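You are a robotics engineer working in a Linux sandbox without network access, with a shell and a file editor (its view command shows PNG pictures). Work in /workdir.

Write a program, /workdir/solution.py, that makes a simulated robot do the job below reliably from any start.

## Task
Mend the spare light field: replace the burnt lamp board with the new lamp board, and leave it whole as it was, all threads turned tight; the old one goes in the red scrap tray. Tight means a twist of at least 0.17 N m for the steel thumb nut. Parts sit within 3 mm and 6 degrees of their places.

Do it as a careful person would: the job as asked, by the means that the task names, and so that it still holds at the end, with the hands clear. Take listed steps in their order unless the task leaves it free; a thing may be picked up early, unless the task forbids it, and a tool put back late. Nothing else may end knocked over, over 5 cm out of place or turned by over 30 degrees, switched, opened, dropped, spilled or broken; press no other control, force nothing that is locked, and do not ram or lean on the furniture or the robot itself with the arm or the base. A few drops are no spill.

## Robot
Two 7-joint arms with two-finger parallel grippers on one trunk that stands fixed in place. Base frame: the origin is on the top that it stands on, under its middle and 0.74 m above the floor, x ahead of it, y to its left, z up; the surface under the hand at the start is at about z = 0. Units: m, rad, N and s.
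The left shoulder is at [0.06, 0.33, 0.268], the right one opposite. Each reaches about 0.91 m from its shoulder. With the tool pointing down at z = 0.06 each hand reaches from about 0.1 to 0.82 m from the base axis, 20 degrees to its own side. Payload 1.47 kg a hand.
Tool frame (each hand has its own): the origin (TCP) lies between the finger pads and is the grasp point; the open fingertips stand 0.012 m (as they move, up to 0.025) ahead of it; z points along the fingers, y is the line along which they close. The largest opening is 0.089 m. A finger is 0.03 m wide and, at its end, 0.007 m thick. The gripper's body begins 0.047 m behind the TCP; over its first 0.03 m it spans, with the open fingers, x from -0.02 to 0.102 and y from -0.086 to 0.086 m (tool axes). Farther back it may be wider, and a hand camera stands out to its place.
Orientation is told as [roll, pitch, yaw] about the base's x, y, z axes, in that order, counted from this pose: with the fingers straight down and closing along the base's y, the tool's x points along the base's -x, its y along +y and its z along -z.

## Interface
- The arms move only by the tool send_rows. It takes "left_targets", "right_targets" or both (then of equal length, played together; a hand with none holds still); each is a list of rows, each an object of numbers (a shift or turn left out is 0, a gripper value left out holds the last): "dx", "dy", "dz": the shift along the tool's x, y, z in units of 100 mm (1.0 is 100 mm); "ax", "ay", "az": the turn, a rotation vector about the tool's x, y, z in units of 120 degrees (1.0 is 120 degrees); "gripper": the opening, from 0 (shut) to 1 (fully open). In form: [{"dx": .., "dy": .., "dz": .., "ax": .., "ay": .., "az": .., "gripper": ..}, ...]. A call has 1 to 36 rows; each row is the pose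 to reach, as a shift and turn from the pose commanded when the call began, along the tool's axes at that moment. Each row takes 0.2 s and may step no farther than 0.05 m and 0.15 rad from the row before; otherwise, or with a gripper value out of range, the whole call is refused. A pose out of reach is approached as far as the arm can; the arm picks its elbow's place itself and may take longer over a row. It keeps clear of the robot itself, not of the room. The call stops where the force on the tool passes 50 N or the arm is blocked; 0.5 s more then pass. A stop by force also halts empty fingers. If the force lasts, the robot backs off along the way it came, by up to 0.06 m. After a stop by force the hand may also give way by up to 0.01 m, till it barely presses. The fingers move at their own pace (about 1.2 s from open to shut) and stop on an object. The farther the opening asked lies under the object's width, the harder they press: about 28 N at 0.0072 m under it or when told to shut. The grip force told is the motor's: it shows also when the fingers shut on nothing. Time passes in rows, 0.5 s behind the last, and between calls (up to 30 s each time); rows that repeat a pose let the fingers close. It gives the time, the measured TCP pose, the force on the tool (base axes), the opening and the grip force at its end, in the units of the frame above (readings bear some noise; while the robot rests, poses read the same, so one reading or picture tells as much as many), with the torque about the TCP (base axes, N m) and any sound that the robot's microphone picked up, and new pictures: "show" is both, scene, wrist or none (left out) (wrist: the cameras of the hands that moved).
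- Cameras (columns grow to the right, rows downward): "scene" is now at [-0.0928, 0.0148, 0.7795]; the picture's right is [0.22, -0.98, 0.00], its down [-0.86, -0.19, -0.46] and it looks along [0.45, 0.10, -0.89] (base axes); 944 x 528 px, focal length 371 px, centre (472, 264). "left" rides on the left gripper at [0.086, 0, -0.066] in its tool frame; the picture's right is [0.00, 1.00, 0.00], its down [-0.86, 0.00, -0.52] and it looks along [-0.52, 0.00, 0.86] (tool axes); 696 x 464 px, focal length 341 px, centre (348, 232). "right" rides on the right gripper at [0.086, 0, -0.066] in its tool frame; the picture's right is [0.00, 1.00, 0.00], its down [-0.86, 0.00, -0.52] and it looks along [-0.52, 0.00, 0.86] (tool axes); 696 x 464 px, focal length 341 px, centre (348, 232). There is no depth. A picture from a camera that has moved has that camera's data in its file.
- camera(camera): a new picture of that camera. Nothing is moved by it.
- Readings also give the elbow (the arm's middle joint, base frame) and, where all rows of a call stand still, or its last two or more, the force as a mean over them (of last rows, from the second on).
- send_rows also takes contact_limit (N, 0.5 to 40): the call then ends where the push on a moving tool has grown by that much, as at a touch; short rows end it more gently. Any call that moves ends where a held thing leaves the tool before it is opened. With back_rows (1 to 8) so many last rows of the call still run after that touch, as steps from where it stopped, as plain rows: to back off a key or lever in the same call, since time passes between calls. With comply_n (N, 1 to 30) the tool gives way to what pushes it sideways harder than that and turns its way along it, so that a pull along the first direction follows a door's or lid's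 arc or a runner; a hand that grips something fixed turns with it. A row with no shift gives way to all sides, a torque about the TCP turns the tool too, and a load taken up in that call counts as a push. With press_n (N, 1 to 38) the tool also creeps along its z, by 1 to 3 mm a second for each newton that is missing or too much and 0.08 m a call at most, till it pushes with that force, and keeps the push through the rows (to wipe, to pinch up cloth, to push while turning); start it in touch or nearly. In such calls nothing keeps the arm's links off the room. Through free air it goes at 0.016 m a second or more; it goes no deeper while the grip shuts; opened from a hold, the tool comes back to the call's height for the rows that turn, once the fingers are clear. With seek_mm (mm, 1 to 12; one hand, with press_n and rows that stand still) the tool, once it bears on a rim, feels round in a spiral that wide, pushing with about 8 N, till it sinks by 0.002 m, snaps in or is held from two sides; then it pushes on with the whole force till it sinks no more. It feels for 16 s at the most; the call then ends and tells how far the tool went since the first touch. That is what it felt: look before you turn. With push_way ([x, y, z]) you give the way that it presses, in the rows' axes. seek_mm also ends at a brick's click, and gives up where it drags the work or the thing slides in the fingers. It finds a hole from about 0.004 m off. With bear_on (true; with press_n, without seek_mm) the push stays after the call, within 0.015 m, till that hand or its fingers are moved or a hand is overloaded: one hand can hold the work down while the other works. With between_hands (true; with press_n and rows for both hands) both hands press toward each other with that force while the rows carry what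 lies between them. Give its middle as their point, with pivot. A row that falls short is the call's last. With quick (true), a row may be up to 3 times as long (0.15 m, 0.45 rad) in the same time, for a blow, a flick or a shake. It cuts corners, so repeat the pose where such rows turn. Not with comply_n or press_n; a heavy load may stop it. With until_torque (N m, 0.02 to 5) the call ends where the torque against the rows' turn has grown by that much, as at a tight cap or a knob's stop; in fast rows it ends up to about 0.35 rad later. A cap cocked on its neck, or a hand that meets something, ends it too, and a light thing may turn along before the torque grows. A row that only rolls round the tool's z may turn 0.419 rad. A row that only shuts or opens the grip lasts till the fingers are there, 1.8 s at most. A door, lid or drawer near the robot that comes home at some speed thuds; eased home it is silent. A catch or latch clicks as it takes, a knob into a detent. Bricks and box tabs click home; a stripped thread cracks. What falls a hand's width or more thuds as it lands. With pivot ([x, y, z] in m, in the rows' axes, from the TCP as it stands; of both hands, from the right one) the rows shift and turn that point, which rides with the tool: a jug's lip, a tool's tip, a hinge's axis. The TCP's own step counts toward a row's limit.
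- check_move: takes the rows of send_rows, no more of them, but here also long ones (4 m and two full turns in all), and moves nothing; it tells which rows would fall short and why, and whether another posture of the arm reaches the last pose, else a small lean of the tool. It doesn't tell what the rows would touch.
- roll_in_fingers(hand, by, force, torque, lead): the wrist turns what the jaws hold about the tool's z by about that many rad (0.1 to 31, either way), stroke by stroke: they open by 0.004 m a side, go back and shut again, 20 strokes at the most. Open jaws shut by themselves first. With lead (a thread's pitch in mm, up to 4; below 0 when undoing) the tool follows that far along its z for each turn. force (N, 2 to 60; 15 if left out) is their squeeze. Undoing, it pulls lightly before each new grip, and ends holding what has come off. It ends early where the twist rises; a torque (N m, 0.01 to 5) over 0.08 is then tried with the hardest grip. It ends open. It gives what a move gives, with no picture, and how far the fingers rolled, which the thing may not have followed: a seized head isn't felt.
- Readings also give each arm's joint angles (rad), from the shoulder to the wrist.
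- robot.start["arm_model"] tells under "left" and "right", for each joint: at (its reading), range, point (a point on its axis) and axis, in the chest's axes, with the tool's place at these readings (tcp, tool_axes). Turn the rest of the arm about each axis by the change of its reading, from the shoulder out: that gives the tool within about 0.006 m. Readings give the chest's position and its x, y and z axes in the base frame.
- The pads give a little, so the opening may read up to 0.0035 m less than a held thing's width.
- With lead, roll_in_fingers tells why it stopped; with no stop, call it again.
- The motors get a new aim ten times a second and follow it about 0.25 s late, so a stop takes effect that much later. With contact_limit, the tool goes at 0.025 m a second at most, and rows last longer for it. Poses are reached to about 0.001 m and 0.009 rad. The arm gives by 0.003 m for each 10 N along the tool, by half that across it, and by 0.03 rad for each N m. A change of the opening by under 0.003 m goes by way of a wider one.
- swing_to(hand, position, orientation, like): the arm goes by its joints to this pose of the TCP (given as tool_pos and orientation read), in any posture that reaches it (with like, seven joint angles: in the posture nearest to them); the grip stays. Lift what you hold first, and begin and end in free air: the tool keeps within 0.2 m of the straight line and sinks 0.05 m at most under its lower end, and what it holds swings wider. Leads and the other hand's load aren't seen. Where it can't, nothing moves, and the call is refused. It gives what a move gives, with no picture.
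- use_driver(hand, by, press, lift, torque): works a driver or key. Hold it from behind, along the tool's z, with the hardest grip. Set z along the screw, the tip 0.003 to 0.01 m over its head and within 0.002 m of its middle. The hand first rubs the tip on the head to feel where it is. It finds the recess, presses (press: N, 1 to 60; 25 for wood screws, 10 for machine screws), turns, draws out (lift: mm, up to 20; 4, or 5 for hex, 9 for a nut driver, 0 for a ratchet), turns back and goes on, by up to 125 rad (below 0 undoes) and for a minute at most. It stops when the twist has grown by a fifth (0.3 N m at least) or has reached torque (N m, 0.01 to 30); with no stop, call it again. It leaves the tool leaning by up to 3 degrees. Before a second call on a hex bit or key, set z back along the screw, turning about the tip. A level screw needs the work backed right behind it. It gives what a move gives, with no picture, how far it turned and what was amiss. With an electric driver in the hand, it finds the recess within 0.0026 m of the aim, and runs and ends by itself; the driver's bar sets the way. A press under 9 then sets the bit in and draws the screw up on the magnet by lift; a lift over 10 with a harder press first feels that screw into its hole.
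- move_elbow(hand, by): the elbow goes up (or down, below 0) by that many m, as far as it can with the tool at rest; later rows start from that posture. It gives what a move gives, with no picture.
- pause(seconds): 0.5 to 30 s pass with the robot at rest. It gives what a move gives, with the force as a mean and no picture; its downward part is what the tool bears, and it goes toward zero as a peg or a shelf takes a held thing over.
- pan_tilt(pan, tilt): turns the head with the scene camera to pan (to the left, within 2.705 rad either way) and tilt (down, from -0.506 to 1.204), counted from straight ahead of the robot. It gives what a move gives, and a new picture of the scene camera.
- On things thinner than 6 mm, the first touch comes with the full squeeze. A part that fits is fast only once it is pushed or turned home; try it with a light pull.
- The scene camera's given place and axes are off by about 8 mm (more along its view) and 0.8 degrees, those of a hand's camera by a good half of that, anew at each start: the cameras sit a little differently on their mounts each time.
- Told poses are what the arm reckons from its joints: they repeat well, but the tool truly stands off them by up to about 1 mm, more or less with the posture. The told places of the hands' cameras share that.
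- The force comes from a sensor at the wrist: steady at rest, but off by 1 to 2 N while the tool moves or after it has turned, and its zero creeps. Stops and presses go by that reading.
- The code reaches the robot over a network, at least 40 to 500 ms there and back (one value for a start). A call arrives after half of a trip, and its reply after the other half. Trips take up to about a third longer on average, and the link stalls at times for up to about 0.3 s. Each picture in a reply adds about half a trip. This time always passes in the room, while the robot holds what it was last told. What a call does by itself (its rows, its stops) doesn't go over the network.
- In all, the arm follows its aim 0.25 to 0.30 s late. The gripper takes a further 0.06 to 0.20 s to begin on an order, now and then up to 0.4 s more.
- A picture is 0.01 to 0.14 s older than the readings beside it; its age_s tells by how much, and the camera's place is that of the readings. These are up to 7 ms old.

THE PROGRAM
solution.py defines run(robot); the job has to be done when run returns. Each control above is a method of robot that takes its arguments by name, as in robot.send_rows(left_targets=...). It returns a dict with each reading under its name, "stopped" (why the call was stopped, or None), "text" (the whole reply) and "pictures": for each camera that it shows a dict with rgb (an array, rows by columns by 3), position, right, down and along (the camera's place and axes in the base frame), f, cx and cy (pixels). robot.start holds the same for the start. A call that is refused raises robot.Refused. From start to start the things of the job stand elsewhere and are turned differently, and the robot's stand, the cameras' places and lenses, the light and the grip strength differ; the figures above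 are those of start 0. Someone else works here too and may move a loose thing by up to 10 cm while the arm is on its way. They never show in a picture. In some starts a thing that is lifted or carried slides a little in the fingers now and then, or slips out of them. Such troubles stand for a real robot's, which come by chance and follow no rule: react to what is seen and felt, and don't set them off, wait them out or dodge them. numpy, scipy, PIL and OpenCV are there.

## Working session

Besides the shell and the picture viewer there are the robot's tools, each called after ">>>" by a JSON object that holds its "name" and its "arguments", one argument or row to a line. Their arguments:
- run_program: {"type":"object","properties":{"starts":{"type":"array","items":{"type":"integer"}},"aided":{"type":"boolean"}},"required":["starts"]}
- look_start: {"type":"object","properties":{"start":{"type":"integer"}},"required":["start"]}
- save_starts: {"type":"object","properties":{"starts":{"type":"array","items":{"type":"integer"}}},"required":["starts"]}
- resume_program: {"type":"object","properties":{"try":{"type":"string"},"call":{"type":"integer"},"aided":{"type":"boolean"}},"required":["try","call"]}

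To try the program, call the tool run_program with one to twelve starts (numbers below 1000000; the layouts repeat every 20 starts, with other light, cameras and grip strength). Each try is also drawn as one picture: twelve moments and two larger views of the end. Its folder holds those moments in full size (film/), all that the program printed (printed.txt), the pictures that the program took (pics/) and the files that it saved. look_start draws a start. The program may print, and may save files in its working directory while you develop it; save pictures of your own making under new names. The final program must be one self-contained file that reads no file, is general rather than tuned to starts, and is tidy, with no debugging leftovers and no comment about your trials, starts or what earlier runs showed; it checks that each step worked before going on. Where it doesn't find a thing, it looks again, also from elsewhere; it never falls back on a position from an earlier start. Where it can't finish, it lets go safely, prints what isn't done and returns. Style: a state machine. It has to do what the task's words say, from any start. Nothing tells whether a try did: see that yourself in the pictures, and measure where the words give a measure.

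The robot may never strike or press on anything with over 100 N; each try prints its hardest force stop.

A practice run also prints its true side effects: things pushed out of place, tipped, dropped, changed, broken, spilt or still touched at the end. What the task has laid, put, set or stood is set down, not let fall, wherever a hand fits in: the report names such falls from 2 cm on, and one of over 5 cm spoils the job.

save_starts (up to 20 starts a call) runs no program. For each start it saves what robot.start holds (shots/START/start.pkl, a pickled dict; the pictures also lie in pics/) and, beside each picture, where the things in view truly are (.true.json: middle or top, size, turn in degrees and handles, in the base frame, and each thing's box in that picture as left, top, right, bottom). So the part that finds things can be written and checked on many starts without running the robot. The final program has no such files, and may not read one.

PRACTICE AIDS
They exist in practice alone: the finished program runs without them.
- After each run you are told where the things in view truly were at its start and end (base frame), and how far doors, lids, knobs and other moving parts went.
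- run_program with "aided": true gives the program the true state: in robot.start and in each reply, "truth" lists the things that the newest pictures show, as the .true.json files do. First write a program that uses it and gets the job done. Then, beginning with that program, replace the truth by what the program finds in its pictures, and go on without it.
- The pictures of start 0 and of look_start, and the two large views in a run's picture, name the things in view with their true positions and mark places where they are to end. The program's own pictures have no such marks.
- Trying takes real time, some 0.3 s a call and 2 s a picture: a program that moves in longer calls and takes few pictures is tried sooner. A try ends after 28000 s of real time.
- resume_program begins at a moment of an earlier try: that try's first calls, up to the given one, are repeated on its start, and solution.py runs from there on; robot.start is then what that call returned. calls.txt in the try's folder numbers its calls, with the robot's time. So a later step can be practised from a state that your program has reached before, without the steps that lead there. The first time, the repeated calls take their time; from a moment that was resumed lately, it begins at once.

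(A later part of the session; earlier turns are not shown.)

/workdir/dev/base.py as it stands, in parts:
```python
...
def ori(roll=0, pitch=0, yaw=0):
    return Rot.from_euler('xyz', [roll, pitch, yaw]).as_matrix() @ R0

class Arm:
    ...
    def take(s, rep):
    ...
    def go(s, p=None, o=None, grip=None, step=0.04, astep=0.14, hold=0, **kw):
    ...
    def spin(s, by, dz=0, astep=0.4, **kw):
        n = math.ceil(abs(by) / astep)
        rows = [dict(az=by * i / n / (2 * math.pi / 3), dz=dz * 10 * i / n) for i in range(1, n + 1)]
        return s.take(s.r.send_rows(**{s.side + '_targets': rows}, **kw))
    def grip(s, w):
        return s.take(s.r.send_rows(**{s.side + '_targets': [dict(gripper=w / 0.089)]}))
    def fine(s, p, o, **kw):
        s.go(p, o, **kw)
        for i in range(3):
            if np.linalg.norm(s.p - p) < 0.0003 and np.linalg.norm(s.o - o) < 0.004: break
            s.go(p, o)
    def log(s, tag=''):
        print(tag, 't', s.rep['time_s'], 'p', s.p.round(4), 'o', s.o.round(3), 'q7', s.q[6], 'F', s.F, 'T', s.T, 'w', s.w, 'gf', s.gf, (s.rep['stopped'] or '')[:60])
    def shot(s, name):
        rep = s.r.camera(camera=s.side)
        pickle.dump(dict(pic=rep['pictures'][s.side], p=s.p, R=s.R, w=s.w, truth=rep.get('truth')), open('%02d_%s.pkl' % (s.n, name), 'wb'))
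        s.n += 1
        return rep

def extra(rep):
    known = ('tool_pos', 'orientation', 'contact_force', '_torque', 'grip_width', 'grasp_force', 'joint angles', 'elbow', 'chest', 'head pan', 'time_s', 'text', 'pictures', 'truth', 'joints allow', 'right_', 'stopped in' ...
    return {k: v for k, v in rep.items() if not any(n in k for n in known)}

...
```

```bash
cd /workdir && cat > dev/e6.py <<'EOF'

import builtins
_f = open('log.txt', 'w')
def print(*a):
    builtins.print(*a, file=_f, flush=True)
np.set_printoptions(suppress=True)

def run(robot):
    try: job(robot)
    except SystemError: builtins.print('stopped')

def tr(rep, name, near=None):
    c = [t for t in rep.get('truth') or [] if name in t['name']]
    if near is not None: c.sort(key=lambda t: np.linalg.norm(np.array(t['centre']) - near))
    return c[0] if c else dict(centre=[0, 0, 0], yaw=0, tilt=0, foot_top_z=0)

H = math.pi / 2
Y = [0, 0, H]
V = [0, 0.54, H]
S = 2 * math.pi * 10 / 12
U = 2 * math.pi / 3

def stroke(L, sign, back=True, **kw):
    n = 13
    rows = [dict(gripper=0)] + [dict(az=sign * S * i / n / U, dz=sign * 0.00833 * i / n) for i in range(1, n + 1)]
    if back:
        rows += [dict(rows[-1], gripper=0.036 / 0.089)] + [dict(az=sign * S * i / n / U, dz=sign * 0.00833) for i in range(n - 1, -1, -1)]
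    L.take(L.r.send_rows(left_targets=rows, **kw))

def rel(L, name, tag=''):
    b = tr(L.rep, name, L.p)
    print('  ', tag, 't', L.rep['time_s'], 'c', b['centre'], 'rel', ((np.array(b['centre']) - L.p) * 1000).round(0), b['yaw'], 'tilt', b['tilt'], b['foot_top_z'], 'w', L.w, 'F', L.F, 'T', L.T, extra(L.rep) if len(extra(L.rep)) > 1 else '')

def undo(L, n):
    L.go(n + [0, 0, 0.11], [0, 0, 3 * H - S], grip=0.036)
    L.fine(n + [0, 0, 0.0765], [0, 0, 3 * H - S]); L.log('at nut')
    for i in range(8):
        stroke(L, -1, i < 7); L.log('  stroke')
    L.go(L.p + [0, 0, 0.012], step=0.002, contact_limit=3); L.log('pull')
    if L.rep['stopped']:
        r = L.take(L.r.roll_in_fingers(hand='left', by=-12, lead=-1.0)); L.log('roll'); print(extra(r))
    L.go(L.p + [0, 0, 0.006])

def job(robot):
    L, Rr = Arm(robot, 'left'), Arm(robot, 'right')
    key = round(robot.start['left_tool_pos'][0], 4)
    Rr.go([0.30, -0.5, 0.3], [0, 0, 0])
    c = np.array(tr(robot.start, 'housing')['centre']); c[2] = 0
    print(L.q)
    L.take(robot.swing_to(hand='left', position=list(c + [0.05, 0, 0.25]), orientation=[0, 0, H], like=[1.0, -0.4, 0, 2.3, 0, 1.2, -0.6])); L.log('swung'); print(L.q, L.rep['left_elbow'])
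    if key in (0.4178, 0.3831): return nut_test(robot, L, c, key == 0.3831)
    park = [c + [0.10, -0.08, 0], c + [0.16, -0.08, 0]]
    for k, u in enumerate((0.068, -0.068)):
        n = c + [0, u, 0]
        undo(L, n)
        L.go(n + [0, 0, 0.105], Y); L.shot('nutheld'); rel(L, 'nut')
        L.go(park[k] + [0, 0, 0.105], Y); rel(L, 'nut')
        L.go(park[k] + [0, 0, 0.05], Y); rel(L, 'nut')
        for j in range(2):
            L.go(park[k] + [0, -0.15, 0.06], Y); rel(L, 'nut'); print(L.q)
            L.go(park[k] + [0, 0, 0.06], Y); rel(L, 'nut')
        L.shot('nutheld')
        L.go(park[k] + [0, 0, 0.030], Y, step=0.002, contact_limit=3); L.log('down')
        L.grip(0.04); L.go(park[k] + [0, 0, 0.11], Y)
    L.go(c + [0.13, -0.04, 0.08], V, grip=0.089); L.shot('nuts'); L.go(c + [0.13, -0.04, 0.12], V)
    L.go(c + [0, 0.04, 0.12], V); L.shot('frame_on')
    q = c + [0, 0.19, 0]
    for k, tilt in enumerate((0.33, 0.17, 0.0, 0.33)):
        f = tr(L.rep, 'frame') if k else dict(centre=c + [0, 0, 0.054]); f = np.array(f['centre'])
        o = [tilt, 0, H]; R = ori(*o)
        tip = f + [0.052, -0.034, -0.010 + 0.0075 + 0.007 * math.sin(tilt)]
        p = tip + R[:, 1] * 0.0045 - R[:, 2] * 0.025
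        L.go([p[0], p[1], 0.11], o, grip=0.02)
        L.fine(p + [0, 0, 0.022], o); L.shot('frame_pre')
        L.go(p, o, contact_limit=4); L.log('at rib %.2f' % tilt)
        L.grip(0); rel(L, 'frame', 'gripped')
        L.go(L.p + [0, 0, 0.03], step=0.003, contact_limit=4); L.shot('frame_held'); rel(L, 'frame', 'lifted')
        g = L.p - f; g[2] = 0
        for w in ([0, 0, 0.105], [0, 0, 0.065], [0.02, 0.05, 0.065], [0, 0, 0.065]):
            L.go(q + g + w, o, step=0.03); rel(L, 'frame')
        L.take(robot.pause(seconds=8)); rel(L, 'frame', 'paused'); L.shot('frame_held')
        L.go(q + g + [0, 0, 0.03], o, step=0.002, contact_limit=3); rel(L, 'frame', 'down')
        L.grip(0.02); L.go(L.p + [0, 0, 0.05]); rel(L, 'frame', 'left')
    L.go(q + [0, 0.04, 0.12], V, grip=0.089); L.shot('frame_off')
    L.go(c + [0, 0.04, 0.12], V); L.shot('pane_on')
    g = np.array([0.063, 0, 0])
    L.fine(c + g + [0, 0, 0.10], Y, grip=0.018)
    L.go(c + g + [0, 0, 0.0702], Y, contact_limit=4); L.log('at tab')
    L.grip(0); rel(L, 'pane', 'gripped')
    L.go(L.p + [0, 0, 0.035], step=0.003, contact_limit=4); rel(L, 'pane', 'lifted'); L.shot('pane_held')
    q = c + [0.125, -0.195, 0]
    for w in ([0, 0, 0.105], [0, 0, 0.07], [0, 0.1, 0.07], [0, 0, 0.07]):
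        L.go(q + g + w, Y, step=0.03); rel(L, 'pane'); print(L.q)
    L.shot('pane_held')
    L.go(q + g + [0, 0, 0.03], Y, step=0.002, contact_limit=3); L.log('down')
    L.grip(0.02); L.go(q + g + [0, 0, 0.11], Y)
    L.go(q + [0, 0.04, 0.12], V, grip=0.089); L.shot('pane_off')
    L.go(c + [0, 0.04, 0.12], V); L.shot('burnt_in')
    L.go(c + [0.06, 0.04, 0.3], V); L.shot('high')
    L.go(c + [0.12, 0.0, 0.28], [0, 0.54, 0]); L.shot('high')

def nut_test(robot, L, c, hard):
    n = c + [0, 0.068, 0]
    L.go(n + [0, 0, 0.11], Y, grip=0.036); L.shot('pre')
    L.fine(n + [0, 0, 0.0765], Y); L.grip(0); rel(L, 'nut', 'gripped')
    for i in range(10):
        L.spin(-0.02 * (1 + i // 3)); rel(L, 'nut', 'break %.3f' % L.o[2])
    L.grip(0.036); L.go(L.p + [0, 0, 0.02])
    undo(L, n)
    o = [0, 0, 3 * H]
    for off in ((0.0007, 0.0014, 0.002, 0.003) if not hard else ()) + (0,):
        L.fine(n + [off, 0, 0.094], o); L.shot('nutover')
        L.go(L.p - [0, 0, 0.016], step=0.001, contact_limit=3); L.log('off %.4f' % off); rel(L, 'nut')
        if off:
            L.go(L.p + [0, 0, 0.01], step=0.002, contact_limit=4); L.log(' up')
    for i in range(10):
        stroke(L, 1, False, until_torque=0.12); L.log('  stroke'); rel(L, 'nut')
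        if L.rep['stopped']: print(extra(L.rep)); break
        L.grip(0.036); L.spin(-S)
    L.grip(0.036); L.fine(n + [0, 0, 0.0765], o); L.log('open'); L.grip(0)
    for i in range(60):
        L.spin(0.03); rel(L, 'nut', 'tight %.3f' % L.o[2])
        if abs(L.T[2]) > (2 if hard else 0.3): break
    rel(L, 'housing')
    L.grip(0.036); L.log('open'); L.grip(0)
    for i in range(10):
        L.spin(-0.02 * (1 + i // 3)); rel(L, 'nut', 'break %.3f' % L.o[2])
    L.grip(0.036); L.go(L.p + [0, 0, 0.04])
EOF
cat dev/base.py dev/e6.py > solution.py
```

```text
(no output)
```

>>> {"name": "run_program", "arguments": {
  "starts": [3,10,9,12,4,8],
  "aided": true
}}

```text
start 3: the program ran to its end; ended at 376 s after 165 calls; force stops 0; side effects: none; picture: runs/007_start3/film.png
truly, at the start (base frame, m): light field housing middle [0.238, 0.045, 0.036], turned -90.0 degrees; new lamp board middle [0.388, 0.141, 0.018], turned 165.0 degrees; opal pane middle [0.238, 0.045, 0.049], turned -90.0 degrees; wooden field frame middle [0.238, 0.045, 0.054], turned -90.0 degrees; steel thumb nut middle [0.238, 0.113, 0.057], turned -90.0 degrees; steel thumb nut middle [0.238, -0.023, 0.057], turned -90.0 degrees; scrap tray top [0.225, -0.155, 0.013], turned 90.0 degrees; light field leaflet middle [0.565, 0.053, 0.133], turned -89.0 degrees; red scrap tray middle [0.225, -0.155, 0.02], turned -90.0 degrees; repair kit board middle [0.3, 0.045, 0.005], turned -90.0 degrees
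truly, at the end (base frame, m): light field housing middle [0.238, 0.045, 0.036], turned -90.0 degrees; new lamp board middle [0.388, 0.141, 0.018], turned 165.0 degrees; opal pane middle [0.363, -0.151, 0.017], turned -90.0 degrees; wooden field frame middle [0.237, 0.234, 0.019], turned -90.0 degrees; steel thumb nut middle [0.337, -0.036, 0.016], turned -68.0 degrees; steel thumb nut middle [0.398, -0.037, 0.016], turned -75.0 degrees; burnt lamp board middle [0.238, 0.045, 0.026], turned -90.0 degrees; scrap tray top [0.225, -0.155, 0.013], turned 90.0 degrees; repair kit board middle [0.3, 0.045, 0.005], turned -90.0 degrees; light field leaflet middle [0.565, 0.053, 0.133], turned -89.0 degrees; red scrap tray middle [0.225, -0.155, 0.02], turned -90.0 degrees; calculator middle [0.575, -0.575, 0.01], turned -82.0 degrees

start 10: the program ran to its end; ended at 377 s after 165 calls; force stops 0; side effects: none; picture: runs/007_start10/film.png
truly, at the start (base frame, m): light field housing middle [0.288, -0.055, 0.036], turned -90.0 degrees; new lamp board middle [0.44, 0.172, 0.018], turned -23.0 degrees; opal pane middle [0.288, -0.055, 0.049], turned -90.0 degrees; wooden field frame middle [0.288, -0.055, 0.054], turned -90.0 degrees; steel thumb nut middle [0.288, 0.013, 0.057], turned -90.0 degrees; steel thumb nut middle [0.288, -0.123, 0.057], turned -90.0 degrees; scrap tray top [0.275, -0.255, 0.013], turned 90.0 degrees; red scrap tray middle [0.275, -0.255, 0.02], turned -90.0 degrees; light field leaflet middle [0.613, -0.01, 0.133], turned -90.0 degrees; repair kit board middle [0.35, -0.055, 0.005], turned -90.0 degrees
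truly, at the end (base frame, m): light field housing middle [0.288, -0.055, 0.036], turned -90.0 degrees; new lamp board middle [0.44, 0.172, 0.018], turned -23.0 degrees; opal pane middle [0.413, -0.251, 0.017], turned -90.0 degrees; wooden field frame middle [0.289, 0.135, 0.019], turned -90.0 degrees; steel thumb nut middle [0.388, -0.136, 0.016], turned -61.0 degrees; steel thumb nut middle [0.448, -0.135, 0.016], turned -60.0 degrees; burnt lamp board middle [0.288, -0.055, 0.026], turned -90.0 degrees; scrap tray top [0.275, -0.255, 0.013], turned 90.0 degrees; repair kit board middle [0.35, -0.055, 0.005], turned -90.0 degrees; light field leaflet middle [0.613, -0.01, 0.133], turned -90.0 degrees; red scrap tray middle [0.275, -0.255, 0.02], turned -90.0 degrees

start 9: the program ran to its end; ended at 163 s after 51 calls; force stops 0; side effects: none; picture: runs/007_start9/film.png
truly, at the start (base frame, m): light field housing middle [0.238, 0.045, 0.036], turned -90.0 degrees; new lamp board middle [0.4, 0.263, 0.018], turned -91.0 degrees; opal pane middle [0.238, 0.045, 0.049], turned -90.0 degrees; wooden field frame middle [0.238, 0.045, 0.054], turned -90.0 degrees; steel thumb nut middle [0.238, 0.113, 0.057], turned -90.0 degrees; steel thumb nut middle [0.238, -0.023, 0.057], turned -90.0 degrees; scrap tray top [0.225, -0.155, 0.013], turned 90.0 degrees; light field leaflet middle [0.554, 0.004, 0.133], turned -90.0 degrees; red scrap tray middle [0.225, -0.155, 0.02], turned -90.0 degrees; repair kit board middle [0.3, 0.045, 0.005], turned -90.0 degrees
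truly, at the end (base frame, m): light field housing middle [0.238, 0.045, 0.036], turned -90.0 degrees; new lamp board middle [0.4, 0.263, 0.018], turned -91.0 degrees; opal pane middle [0.238, 0.045, 0.049], turned -90.0 degrees; wooden field frame middle [0.238, 0.045, 0.054], turned -90.0 degrees; steel thumb nut middle [0.338, -0.035, 0.016], turned -68.0 degrees; steel thumb nut middle [0.396, -0.028, 0.016], turned -74.0 degrees; scrap tray top [0.225, -0.155, 0.013], turned 90.0 degrees; repair kit board middle [0.3, 0.045, 0.005], turned -90.0 degrees; light field leaflet middle [0.554, 0.004, 0.133], turned -90.0 degrees; red scrap tray middle [0.225, -0.155, 0.02], turned -90.0 degrees; calculator middle [0.575, -0.575, 0.01], turned -82.0 degrees
stopped

start 12: the program ran to its end; ended at 86 s after 29 calls; force stops 0; side effects: none; picture: runs/007_start12/film.png
truly, at the start (base frame, m): light field housing middle [0.288, 0.095, 0.036], turned -90.0 degrees; new lamp board middle [0.433, 0.146, 0.018], turned 8.0 degrees; opal pane middle [0.288, 0.095, 0.049], turned -90.0 degrees; wooden field frame middle [0.288, 0.095, 0.054], turned -90.0 degrees; steel thumb nut middle [0.288, 0.163, 0.057], turned -90.0 degrees; steel thumb nut middle [0.288, 0.027, 0.057], turned -90.0 degrees; scrap tray top [0.275, -0.105, 0.013], turned 90.0 degrees; red scrap tray middle [0.275, -0.105, 0.02], turned -90.0 degrees; repair kit board middle [0.35, 0.095, 0.005], turned -90.0 degrees; light field leaflet middle [0.621, 0.106, 0.133], turned -93.0 degrees
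truly, at the end (base frame, m): light field housing middle [0.288, 0.095, 0.036], turned -90.0 degrees; new lamp board middle [0.433, 0.146, 0.018], turned 8.0 degrees; opal pane middle [0.288, 0.095, 0.049], turned -90.0 degrees; wooden field frame middle [0.288, 0.095, 0.054], turned -90.0 degrees; steel thumb nut middle [0.388, -0.066, 0.016], turned -66.0 degrees; steel thumb nut middle [0.288, 0.027, 0.057], turned -90.0 degrees; scrap tray top [0.275, -0.105, 0.013], turned 90.0 degrees; repair kit board middle [0.35, 0.095, 0.005], turned -90.0 degrees; red scrap tray middle [0.275, -0.105, 0.02], turned -90.0 degrees; light field leaflet middle [0.621, 0.106, 0.133], turned -93.0 degrees; calculator middle [0.625, -0.525, 0.01], turned -82.0 degrees
stopped

start 4: the program ran to its end; ended at 294 s after 132 calls; force stops 0; side effects: none; picture: runs/007_start4/film.png
truly, at the start (base frame, m): light field housing middle [0.238, 0.045, 0.036], turned -90.0 degrees; new lamp board middle [0.389, 0.125, 0.018], turned -104.0 degrees; opal pane middle [0.238, 0.045, 0.049], turned -90.0 degrees; wooden field frame middle [0.238, 0.045, 0.054], turned -90.0 degrees; steel thumb nut middle [0.238, 0.113, 0.057], turned -90.0 degrees; steel thumb nut middle [0.238, -0.023, 0.057], turned -90.0 degrees; scrap tray top [0.225, -0.155, 0.013], turned 90.0 degrees; light field leaflet middle [0.57, 0.019, 0.133], turned -87.0 degrees; red scrap tray middle [0.225, -0.155, 0.02], turned -90.0 degrees; repair kit board middle [0.3, 0.045, 0.005], turned -90.0 degrees
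truly, at the end (base frame, m): light field housing middle [0.239, 0.045, 0.036], turned -90.0 degrees; new lamp board middle [0.389, 0.125, 0.018], turned -104.0 degrees; opal pane middle [0.239, 0.045, 0.049], turned -90.0 degrees; wooden field frame middle [0.239, 0.045, 0.054], turned -90.0 degrees; steel thumb nut middle [0.239, 0.113, 0.057], turned -166.0 degrees; steel thumb nut middle [0.238, -0.023, 0.057], turned -90.0 degrees; scrap tray top [0.225, -0.155, 0.013], turned 90.0 degrees; repair kit board middle [0.3, 0.045, 0.005], turned -90.0 degrees; red scrap tray middle [0.225, -0.155, 0.02], turned -90.0 degrees; light field leaflet middle [0.57, 0.019, 0.133], turned -87.0 degrees; calculator middle [0.575, -0.575, 0.01], turned -82.0 degrees

start 8: the program ran to its end; ended at 254 s after 144 calls; force stops 0; side effects: none; picture: runs/007_start8/film.png
truly, at the start (base frame, m): light field housing middle [0.288, 0.095, 0.036], turned -90.0 degrees; new lamp board middle [0.43, 0.295, 0.018], turned -90.0 degrees; opal pane middle [0.288, 0.095, 0.049], turned -90.0 degrees; wooden field frame middle [0.288, 0.095, 0.054], turned -90.0 degrees; steel thumb nut middle [0.288, 0.163, 0.057], turned -90.0 degrees; steel thumb nut middle [0.288, 0.027, 0.057], turned -90.0 degrees; scrap tray top [0.275, -0.105, 0.013], turned 90.0 degrees; red scrap tray middle [0.275, -0.105, 0.02], turned -90.0 degrees; light field leaflet middle [0.605, 0.095, 0.133], turned -90.0 degrees; repair kit board middle [0.35, 0.095, 0.005], turned -90.0 degrees
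truly, at the end (base frame, m): light field housing middle [0.288, 0.095, 0.036], turned -91.0 degrees; new lamp board middle [0.43, 0.295, 0.018], turned -90.0 degrees; opal pane middle [0.288, 0.095, 0.049], turned -91.0 degrees; wooden field frame middle [0.288, 0.095, 0.054], turned -91.0 degrees; steel thumb nut middle [0.289, 0.163, 0.057], turned 110.0 degrees; steel thumb nut middle [0.287, 0.027, 0.057], turned -91.0 degrees; scrap tray top [0.275, -0.105, 0.013], turned 90.0 degrees; repair kit board middle [0.35, 0.095, 0.005], turned -90.0 degrees; red scrap tray middle [0.275, -0.105, 0.02], turned -90.0 degrees; light field leaflet middle [0.605, 0.095, 0.133], turned -90.0 degrees; calculator middle [0.625, -0.525, 0.01], turned -82.0 degrees
```

```bash
cd /workdir/runs && for s in 9 12; do echo == $s; grep -v "stroke" 007_start$s/log.txt | grep -B3 -A1 STOP | cut -c1-420; done; for s in 3 10; do echo == $s; grep -v "stroke\|^down\|^pull\|^at nut" 007_start$s/log.txt | sed -e 's/ c \[[^]]*\]//; s/ F .*//; s/ t [0-9.]*//; s/\[0[.0-9, ]*\] w/w/; s/  */ /g' | cut -c1-80 | tr '\n' ';'; done
```

```text
== 9
    t 158.5 c [0.238, -0.023, 0.086] rel [  0.  -0. -19.] -80.0 tilt 0 [0.079, 0.093] w 0.0245 F [ 0.   0.  -0.5] T [-0.01  0.    0.  ] 
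    t 160.3 c [0.399, -0.035, 0.085] rel [  0.   0. -19.] -80.0 tilt 0 [0.078, 0.092] w 0.0245 F [ 0.   0.  -0.6] T [-0.01  0.    0.01] 
    t 161.3 c [0.396, -0.028, 0.016] rel [ -1.   7. -34.] -73.0 tilt 3 [0.008, 0.024] w 0.0129 F [-0.1  0.  -1.7] T [ 0.04  0.   -0.01] 
STOP t 162.3 p [ 0.3955 -0.0461  0.0501] o [-0.002  0.002  1.562] q7 -0.651 F [-1.6 -1.5  0.1] T [ 0.16 -0.18 -0.01] w 0.0 gf 22.0 stopped in row 2 (left hand): the held thing left the tool; 
{'stopped': 'stopped in row 2 (left hand): the held thing left the tool; the commanded pose is now the measured one'}
== 12
STOP t 3.9 p [ 0.3064 -0.4544  0.2983] o [-0.002  0.002 -0.002] q7 -2.918 F [-0.4  0.1 -0.4] T [-0.02 -0.05  0.01] w 0.0887 gf 0.0 stopped in row 12 (right hand): the arm was blocked (forearm
{'stopped': 'stopped in row 12 (right hand): the arm was blocked (forearm on something outside); the commanded pose is now the measured one', 'the right forearm leant on something, up to 61 N': '', 'hardest press of base, trunk or arm so far': '58 N', 'stops so far': 1}
--
    t 83.7 c [0.389, -0.134, 0.04] rel [  0.   1. -19.] -57.0 tilt 0 [0.033, 0.047] w 0.0245 F [ 0.4  0.  -0.3] T [0.01 0.05 0.  ] {'stopped': None, 'hardest press of base, trunk or arm so far': '58 N', 'stops so far': 1}
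[1.084, 0.548, -0.145, 1.805, 0.106, 0.799, -0.686]
    t 85.1 c [0.388, -0.066, 0.016] rel [  1. -82. -44.] -66.0 tilt 0 [0.009, 0.023] w 0.0 F [ 0.1 -0.1  0.3] T [ 0.02  0.01 -0.01] {'stopped': None, 'hardest press of base, trunk or arm so far': '58 N', 'stops so far': 1}
STOP t 86.0 p [0.3876 0.0152 0.0601] o [ 0.004 -0.002  1.569] q7 -0.874 F [-0.1  0.   0.1] T [ 0.02 -0.02  0.  ] w 0.0 gf 23.0 stopped in row 1 (left hand): the held thing left the tool; 
{'stopped': 'stopped in row 1 (left hand): the held thing left the tool; the commanded pose is now the measured one', 'hardest press of base, trunk or arm so far': '58 N', 'stops so far': 1}
== 3
[0.927, -0.483, -0.309, 2.135, -0.143, 1.471, -2.473];swung p [0.2879 0.0454 0.25 ] o [ 0.002 -0.004 1.565] q7 -0.674;[0.913, -0.367, -0.014, 2.34, -0.007, 1.169, -0.674] [0.0262, 0.375, 0.5599]; rel [ -0. -0. -19.] -68.0 tilt 0 w 0.023; rel [ -1. -1. -19.] -68.0 tilt 0 w 0.023; rel [ -1. -1. -19.] -69.0 tilt 0 w 0.023; rel [ -1. -1. -19.] -68.0 tilt 0 w 0.023;[1.082, 0.583, -0.009, 1.737, 0.01, 0.817, -0.504]; rel [ -1. -1. -18.] -68.0 tilt 0 w 0.023; rel [ -2. -0. -19.] -68.0 tilt 0 w 0.023;[1.082, 0.586, -0.01, 1.735, 0.01, 0.822, -0.503]; rel [ -1. -1. -19.] -68.0 tilt 0 w 0.023; rel [ -1. 0. -20.] -75.0 tilt 0 w 0.0241; rel [ -1. -0. -19.] -74.0 tilt 0 w 0.0241; rel [ -1. -0. -19.] -75.0 tilt 0 w 0.0241; rel [ -1. -1. -19.] -75.0 tilt 0 w 0.0241;[0.826, 0.691, 0.202, 1.569, -0.164, 0.897, -0.487]; rel [ -1. -1. -20.] -74.0 tilt 0 w 0.0241; rel [ -1. -0. -19.] -74.0 tilt 0 w 0.0241;[0.834, 0.693, 0.195, 1.566, -0.159, 0.901, -0.483]; rel [ -1. -1. -19.] -74.0 tilt 0 w 0.0241;at rib 0.33 p [0.2934 0.0106 0.0787] o [ 0.33 -0.002 1.571] q7 -0.838; gripped rel [-57. 34. -24.] -90.0 tilt 1 w 0.0072; lifted rel [-57. 34. -23.]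 -90.0 tilt 2 w 0.0072; rel [-56. 34. -22.] -90.0 tilt 3 w 0.0068; rel [-57. 34. -22.] -90.0 tilt 3 w 0.0068; rel [-56. 34. -23.] -90.0 tilt 3 w 0.0068; rel [-56. 35. -23.] -90.0 tilt 3 w 0.0068; paused rel [-56. 35. -22.] -90.0 tilt 3 w 0.0068; down rel [-57. 34. -22.] -90.0 tilt 3 w 0.0068; left rel [-57. 34. -75.] -90.0 tilt 0 w 0.0202;at rib 0.17 p [0.2905 0.2011 0.0436] o [0.166 0.002 1.569] q7 -1.326; gripped rel [-52. 34. -25.] -90.0 tilt 0 w 0.0072; lifted rel [-52. 33. -25.] -90.0 tilt 0 w 0.0072; rel [-52. 34. -24.] -90.0 tilt 0 w 0.0072; rel [-53. 34. -25.] -90.0 tilt 0 w 0.0072; rel [-53. 33. -25.] -90.0 tilt 0 w 0.0072; rel [-53. 34. -24.] -90.0 tilt 0 w 0.0072; paused rel [-53. 34. -25.] -90.0 tilt 0 w 0.0072; down rel [-53. 34. -25.] -90.0 tilt 0 w 0.0072; left rel [-52. 34. -75.] -90.0 tilt 0 w 0.0202;at rib 0.00 p [0.2855 0.2009 0.0419] o [0.003 0.005 1.57 ] q7 -1.302; gripped rel [-49. 34. -23.] -90.0 tilt 0 w 0.0079; lifted rel [-48. 34. -24.] -90.0 tilt 2 w 0.0079; rel [-48. 34. -24.] -90.0 tilt 2 w 0.0079; rel [-48. 34. -24.] -90.0 tilt 2 w 0.0079; rel [-48. 34. -24.] -90.0 tilt 2 w 0.0079; rel [-48. 34. -25.] -90.0 tilt 2 w 0.0079; paused rel [-48. 34. -24.] -90.0 tilt 2 w 0.0079; down rel [-48. 34. -23.] -90.0 tilt 0 w 0.0079; left rel [-47. 34. -73.] -90.0 tilt 0 w 0.0202;at rib 0.33 p [0.2928 0.2013 0.0439] o [ 0.33 -0.002 1.566] q7 -1.326; gripped rel [-56. 34. -23.] -90.0 tilt 2 w 0.0068; lifted rel [-56. 34. -23.] -90.0 tilt 2 w 0.0068; rel [-56. 34. -22.] -90.0 tilt 2 w 0.0068; rel [-57. 34. -23.] -90.0 tilt 2 w 0.0068; rel [-56. 33. -23.] -90.0 tilt 3 w 0.0068; rel [-57. 33. -22.] -90.0 tilt 3 w 0.0068; paused rel [-56. 33. -22.] -90.0 tilt 3 w 0.0068; down rel [-57. 34. -22.] -90.0 tilt 3 w 0.0068; left rel [-57. 33. -76.] -90.0 tilt 0 w 0.0202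;at tab p [0.3017 0.045 0.0703] o [-0.007 0.005 1.571] q7 -0.183; gripped rel [-64. 0. -21.] -90.0 tilt 0 w 0.0061; lifted rel [-64. -0. -21.] -90.0 tilt 0 w 0.0061; rel [-64. 0. -20.] -90.0 tilt 1 w 0.0061;[1.538, 0.754, -0.82, 1.578, 0.613, 1.084, -1.018]; rel [-64. -0. -21.] -90.0 tilt 1 w 0.0061;[1.527, 0.799, -0.784, 1.602, 0.632, 1.012, -1.016]; rel [-64. -0. -21.] -90.0 tilt 1 w 0.0061;[1.607, 0.6, -0.883, 1.965, 0.606, 0.866, -1.176]; rel [-64. 0. -21.] -90.0 tilt 0 w 0.0061;[1.525, 0.799, -0.784, 1.604, 0.642, 1.012, -1.031];== 10
[0.572, -0.162, 0.12, 1.918, 0.019, 1.386, -2.454];swung p [ 0.3377 -0.0557 0.2491] o [-0.002 -0.003 1.569] q7 -0.623;[0.803, 0.007, 0.147, 1.97, -0.003, 1.166, -0.623] [0.0918, 0.2862, 0.561]; rel [ 0. -1. -19.] -50.0 tilt 0 w 0.0248; rel [ -0. -1. -18.] -61.0 tilt 0 w 0.0241; rel [ -0. -1. -18.] -61.0 tilt 0 w 0.0241; rel [ -1. -2. -18.] -60.0 tilt 0 w 0.0241;[0.967, 1.037, 0.218, 0.962, -0.201, 1.162, -0.403]; rel [ 0. -1. -19.] -61.0 tilt 1 w 0.0241; rel [ -1. -1. -19.] -61.0 tilt 0 w 0.0241;[0.965, 1.044, 0.23, 0.953, -0.22, 1.173, -0.401]; rel [ 0. -2. -19.] -61.0 tilt 1 w 0.0241; rel [ -0. -1. -19.] -59.0 tilt 0 w 0.0241; rel [ -0. -1. -18.] -59.0 tilt 0 w 0.0241; rel [ -0. -1. -18.] -60.0 tilt 0 w 0.0241; rel [ -1. -1. -19.] -59.0 tilt 1 w 0.0241;[0.967, 1.314, 0.187, 0.44, -0.187, 1.388, -0.518]; rel [ 0. -1. -19.] -60.0 tilt 0 w 0.0241; rel [ -0. -0. -19.] -60.0 tilt 0 w 0.0241;[0.962, 1.354, 0.241, 0.37, -0.236, 1.433, -0.527]; rel [ -1. -0. -18.] -59.0 tilt 0 w 0.0241;at rib 0.33 p [ 0.344 -0.0889 0.0783] o [ 0.331 -0.007 1.566] q7 -1.227; gripped rel [-56. 33. -22.] -90.0 tilt 2 w 0.0072; lifted rel [-56. 33. -22.] -90.0 tilt 3 w 0.0072; rel [-55. 33. -22.] -90.0 tilt 3 w 0.0072; rel [-56. 34. -22.] -90.0 tilt 3 w 0.0072;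 rel [-56. 33. -22.] -90.0 tilt 3 w 0.0072; rel [-56. 34. -22.] -90.0 tilt 3 w 0.0072; paused rel [-56. 34. -22.] -90.0 tilt 3 w 0.0072; down rel [-56. 34. -22.] -90.0 tilt 4 w 0.0072; left rel [-55. 34. -75.] -90.0 tilt 0 w 0.0202;at rib 0.17 p [0.3408 0.1017 0.0426] o [ 0.173 -0.005 1.573] q7 -1.429; gripped rel [-53. 32. -24.] -90.0 tilt 0 w 0.0076; lifted rel [-52. 33. -24.] -90.0 tilt 0 w 0.0076; rel [-52. 33. -23.] -90.0 tilt 0 w 0.0076; rel [-53. 33. -24.] -90.0 tilt 0 w 0.0076; rel [-52. 33. -24.] -90.0 tilt 0 w 0.0076; rel [-52. 33. -23.] -90.0 tilt 0 w 0.0076; paused rel [-52. 33. -23.] -90.0 tilt 0 w 0.0076; down rel [-52. 33. -24.] -90.0 tilt 0 w 0.0076; left rel [-52. 33. -74.] -90.0 tilt 0 w 0.0205;at rib 0.00 p [0.3356 0.1003 0.0416] o [0.002 0.004 1.572] q7 -1.292; gripped rel [-48. 34. -23.] -90.0 tilt 0 w 0.0079; lifted rel [-48. 33. -25.] -90.0 tilt 2 w 0.0079; rel [-48. 34. -24.] -90.0 tilt 2 w 0.0079; rel [-48. 34. -24.] -90.0 tilt 2 w 0.0079; rel [-48. 34. -24.] -90.0 tilt 2 w 0.0079; rel [-47. 34. -24.] -90.0 tilt 2 w 0.0079; paused rel [-48. 33. -24.] -90.0 tilt 2 w 0.0079; down rel [-47. 34. -23.] -90.0 tilt 0 w 0.0079; left rel [-48. 35. -73.] -90.0 tilt 0 w 0.0202;at rib 0.33 p [0.343 0.1007 0.0442] o [0.334 0.002 1.571] q7 -0.791; gripped rel [-56. 34. -23.] -90.0 tilt 2 w 0.0068; lifted rel [-56. 33. -23.] -90.0 tilt 2 w 0.0068; rel [-56. 34. -22.] -90.0 tilt 3 w 0.0068; rel [-56. 34. -23.] -90.0 tilt 3 w 0.0068; rel [-56. 34. -23.] -90.0 tilt 2 w 0.0068; rel [-56. 34. -23.] -90.0 tilt 3 w 0.0068; paused rel [-56. 34. -23.] -90.0 tilt 3 w 0.0068; down rel [-57. 34. -22.] -90.0 tilt 3 w 0.0068; left rel [-55. 34. -76.] -90.0 tilt 0 w 0.0202;at tab p [ 0.3517 -0.0546 0.0696] o [0.005 0. 1.57 ] q7 -1.227; gripped rel [-64. -0. -21.] -90.0 tilt 0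 w 0.0061; lifted rel [-63. -0. -21.] -90.0 tilt 0 w 0.0061; rel [-64. -1. -21.] -90.0 tilt 0 w 0.0061;[-1.932, -1.248, 2.234, 0.623, 0.852, 1.489, -0.841]; rel [-63. -1. -22.] -90.0 tilt 0 w 0.0061;[-1.897, -1.279, 2.231, 0.698, 0.869, 1.407, -0.866]; rel [-64. 0. -29.] -90.0 tilt 2 w 0.0061;[-1.628, -1.026, 2.136, 1.401, 0.885, 1.199, -1.164]; rel [-64. -0. -29.] -90.0 tilt 2 w 0.0061;[-1.908, -1.293, 2.218, 0.67, 0.885, 1.426, -0.86];
```

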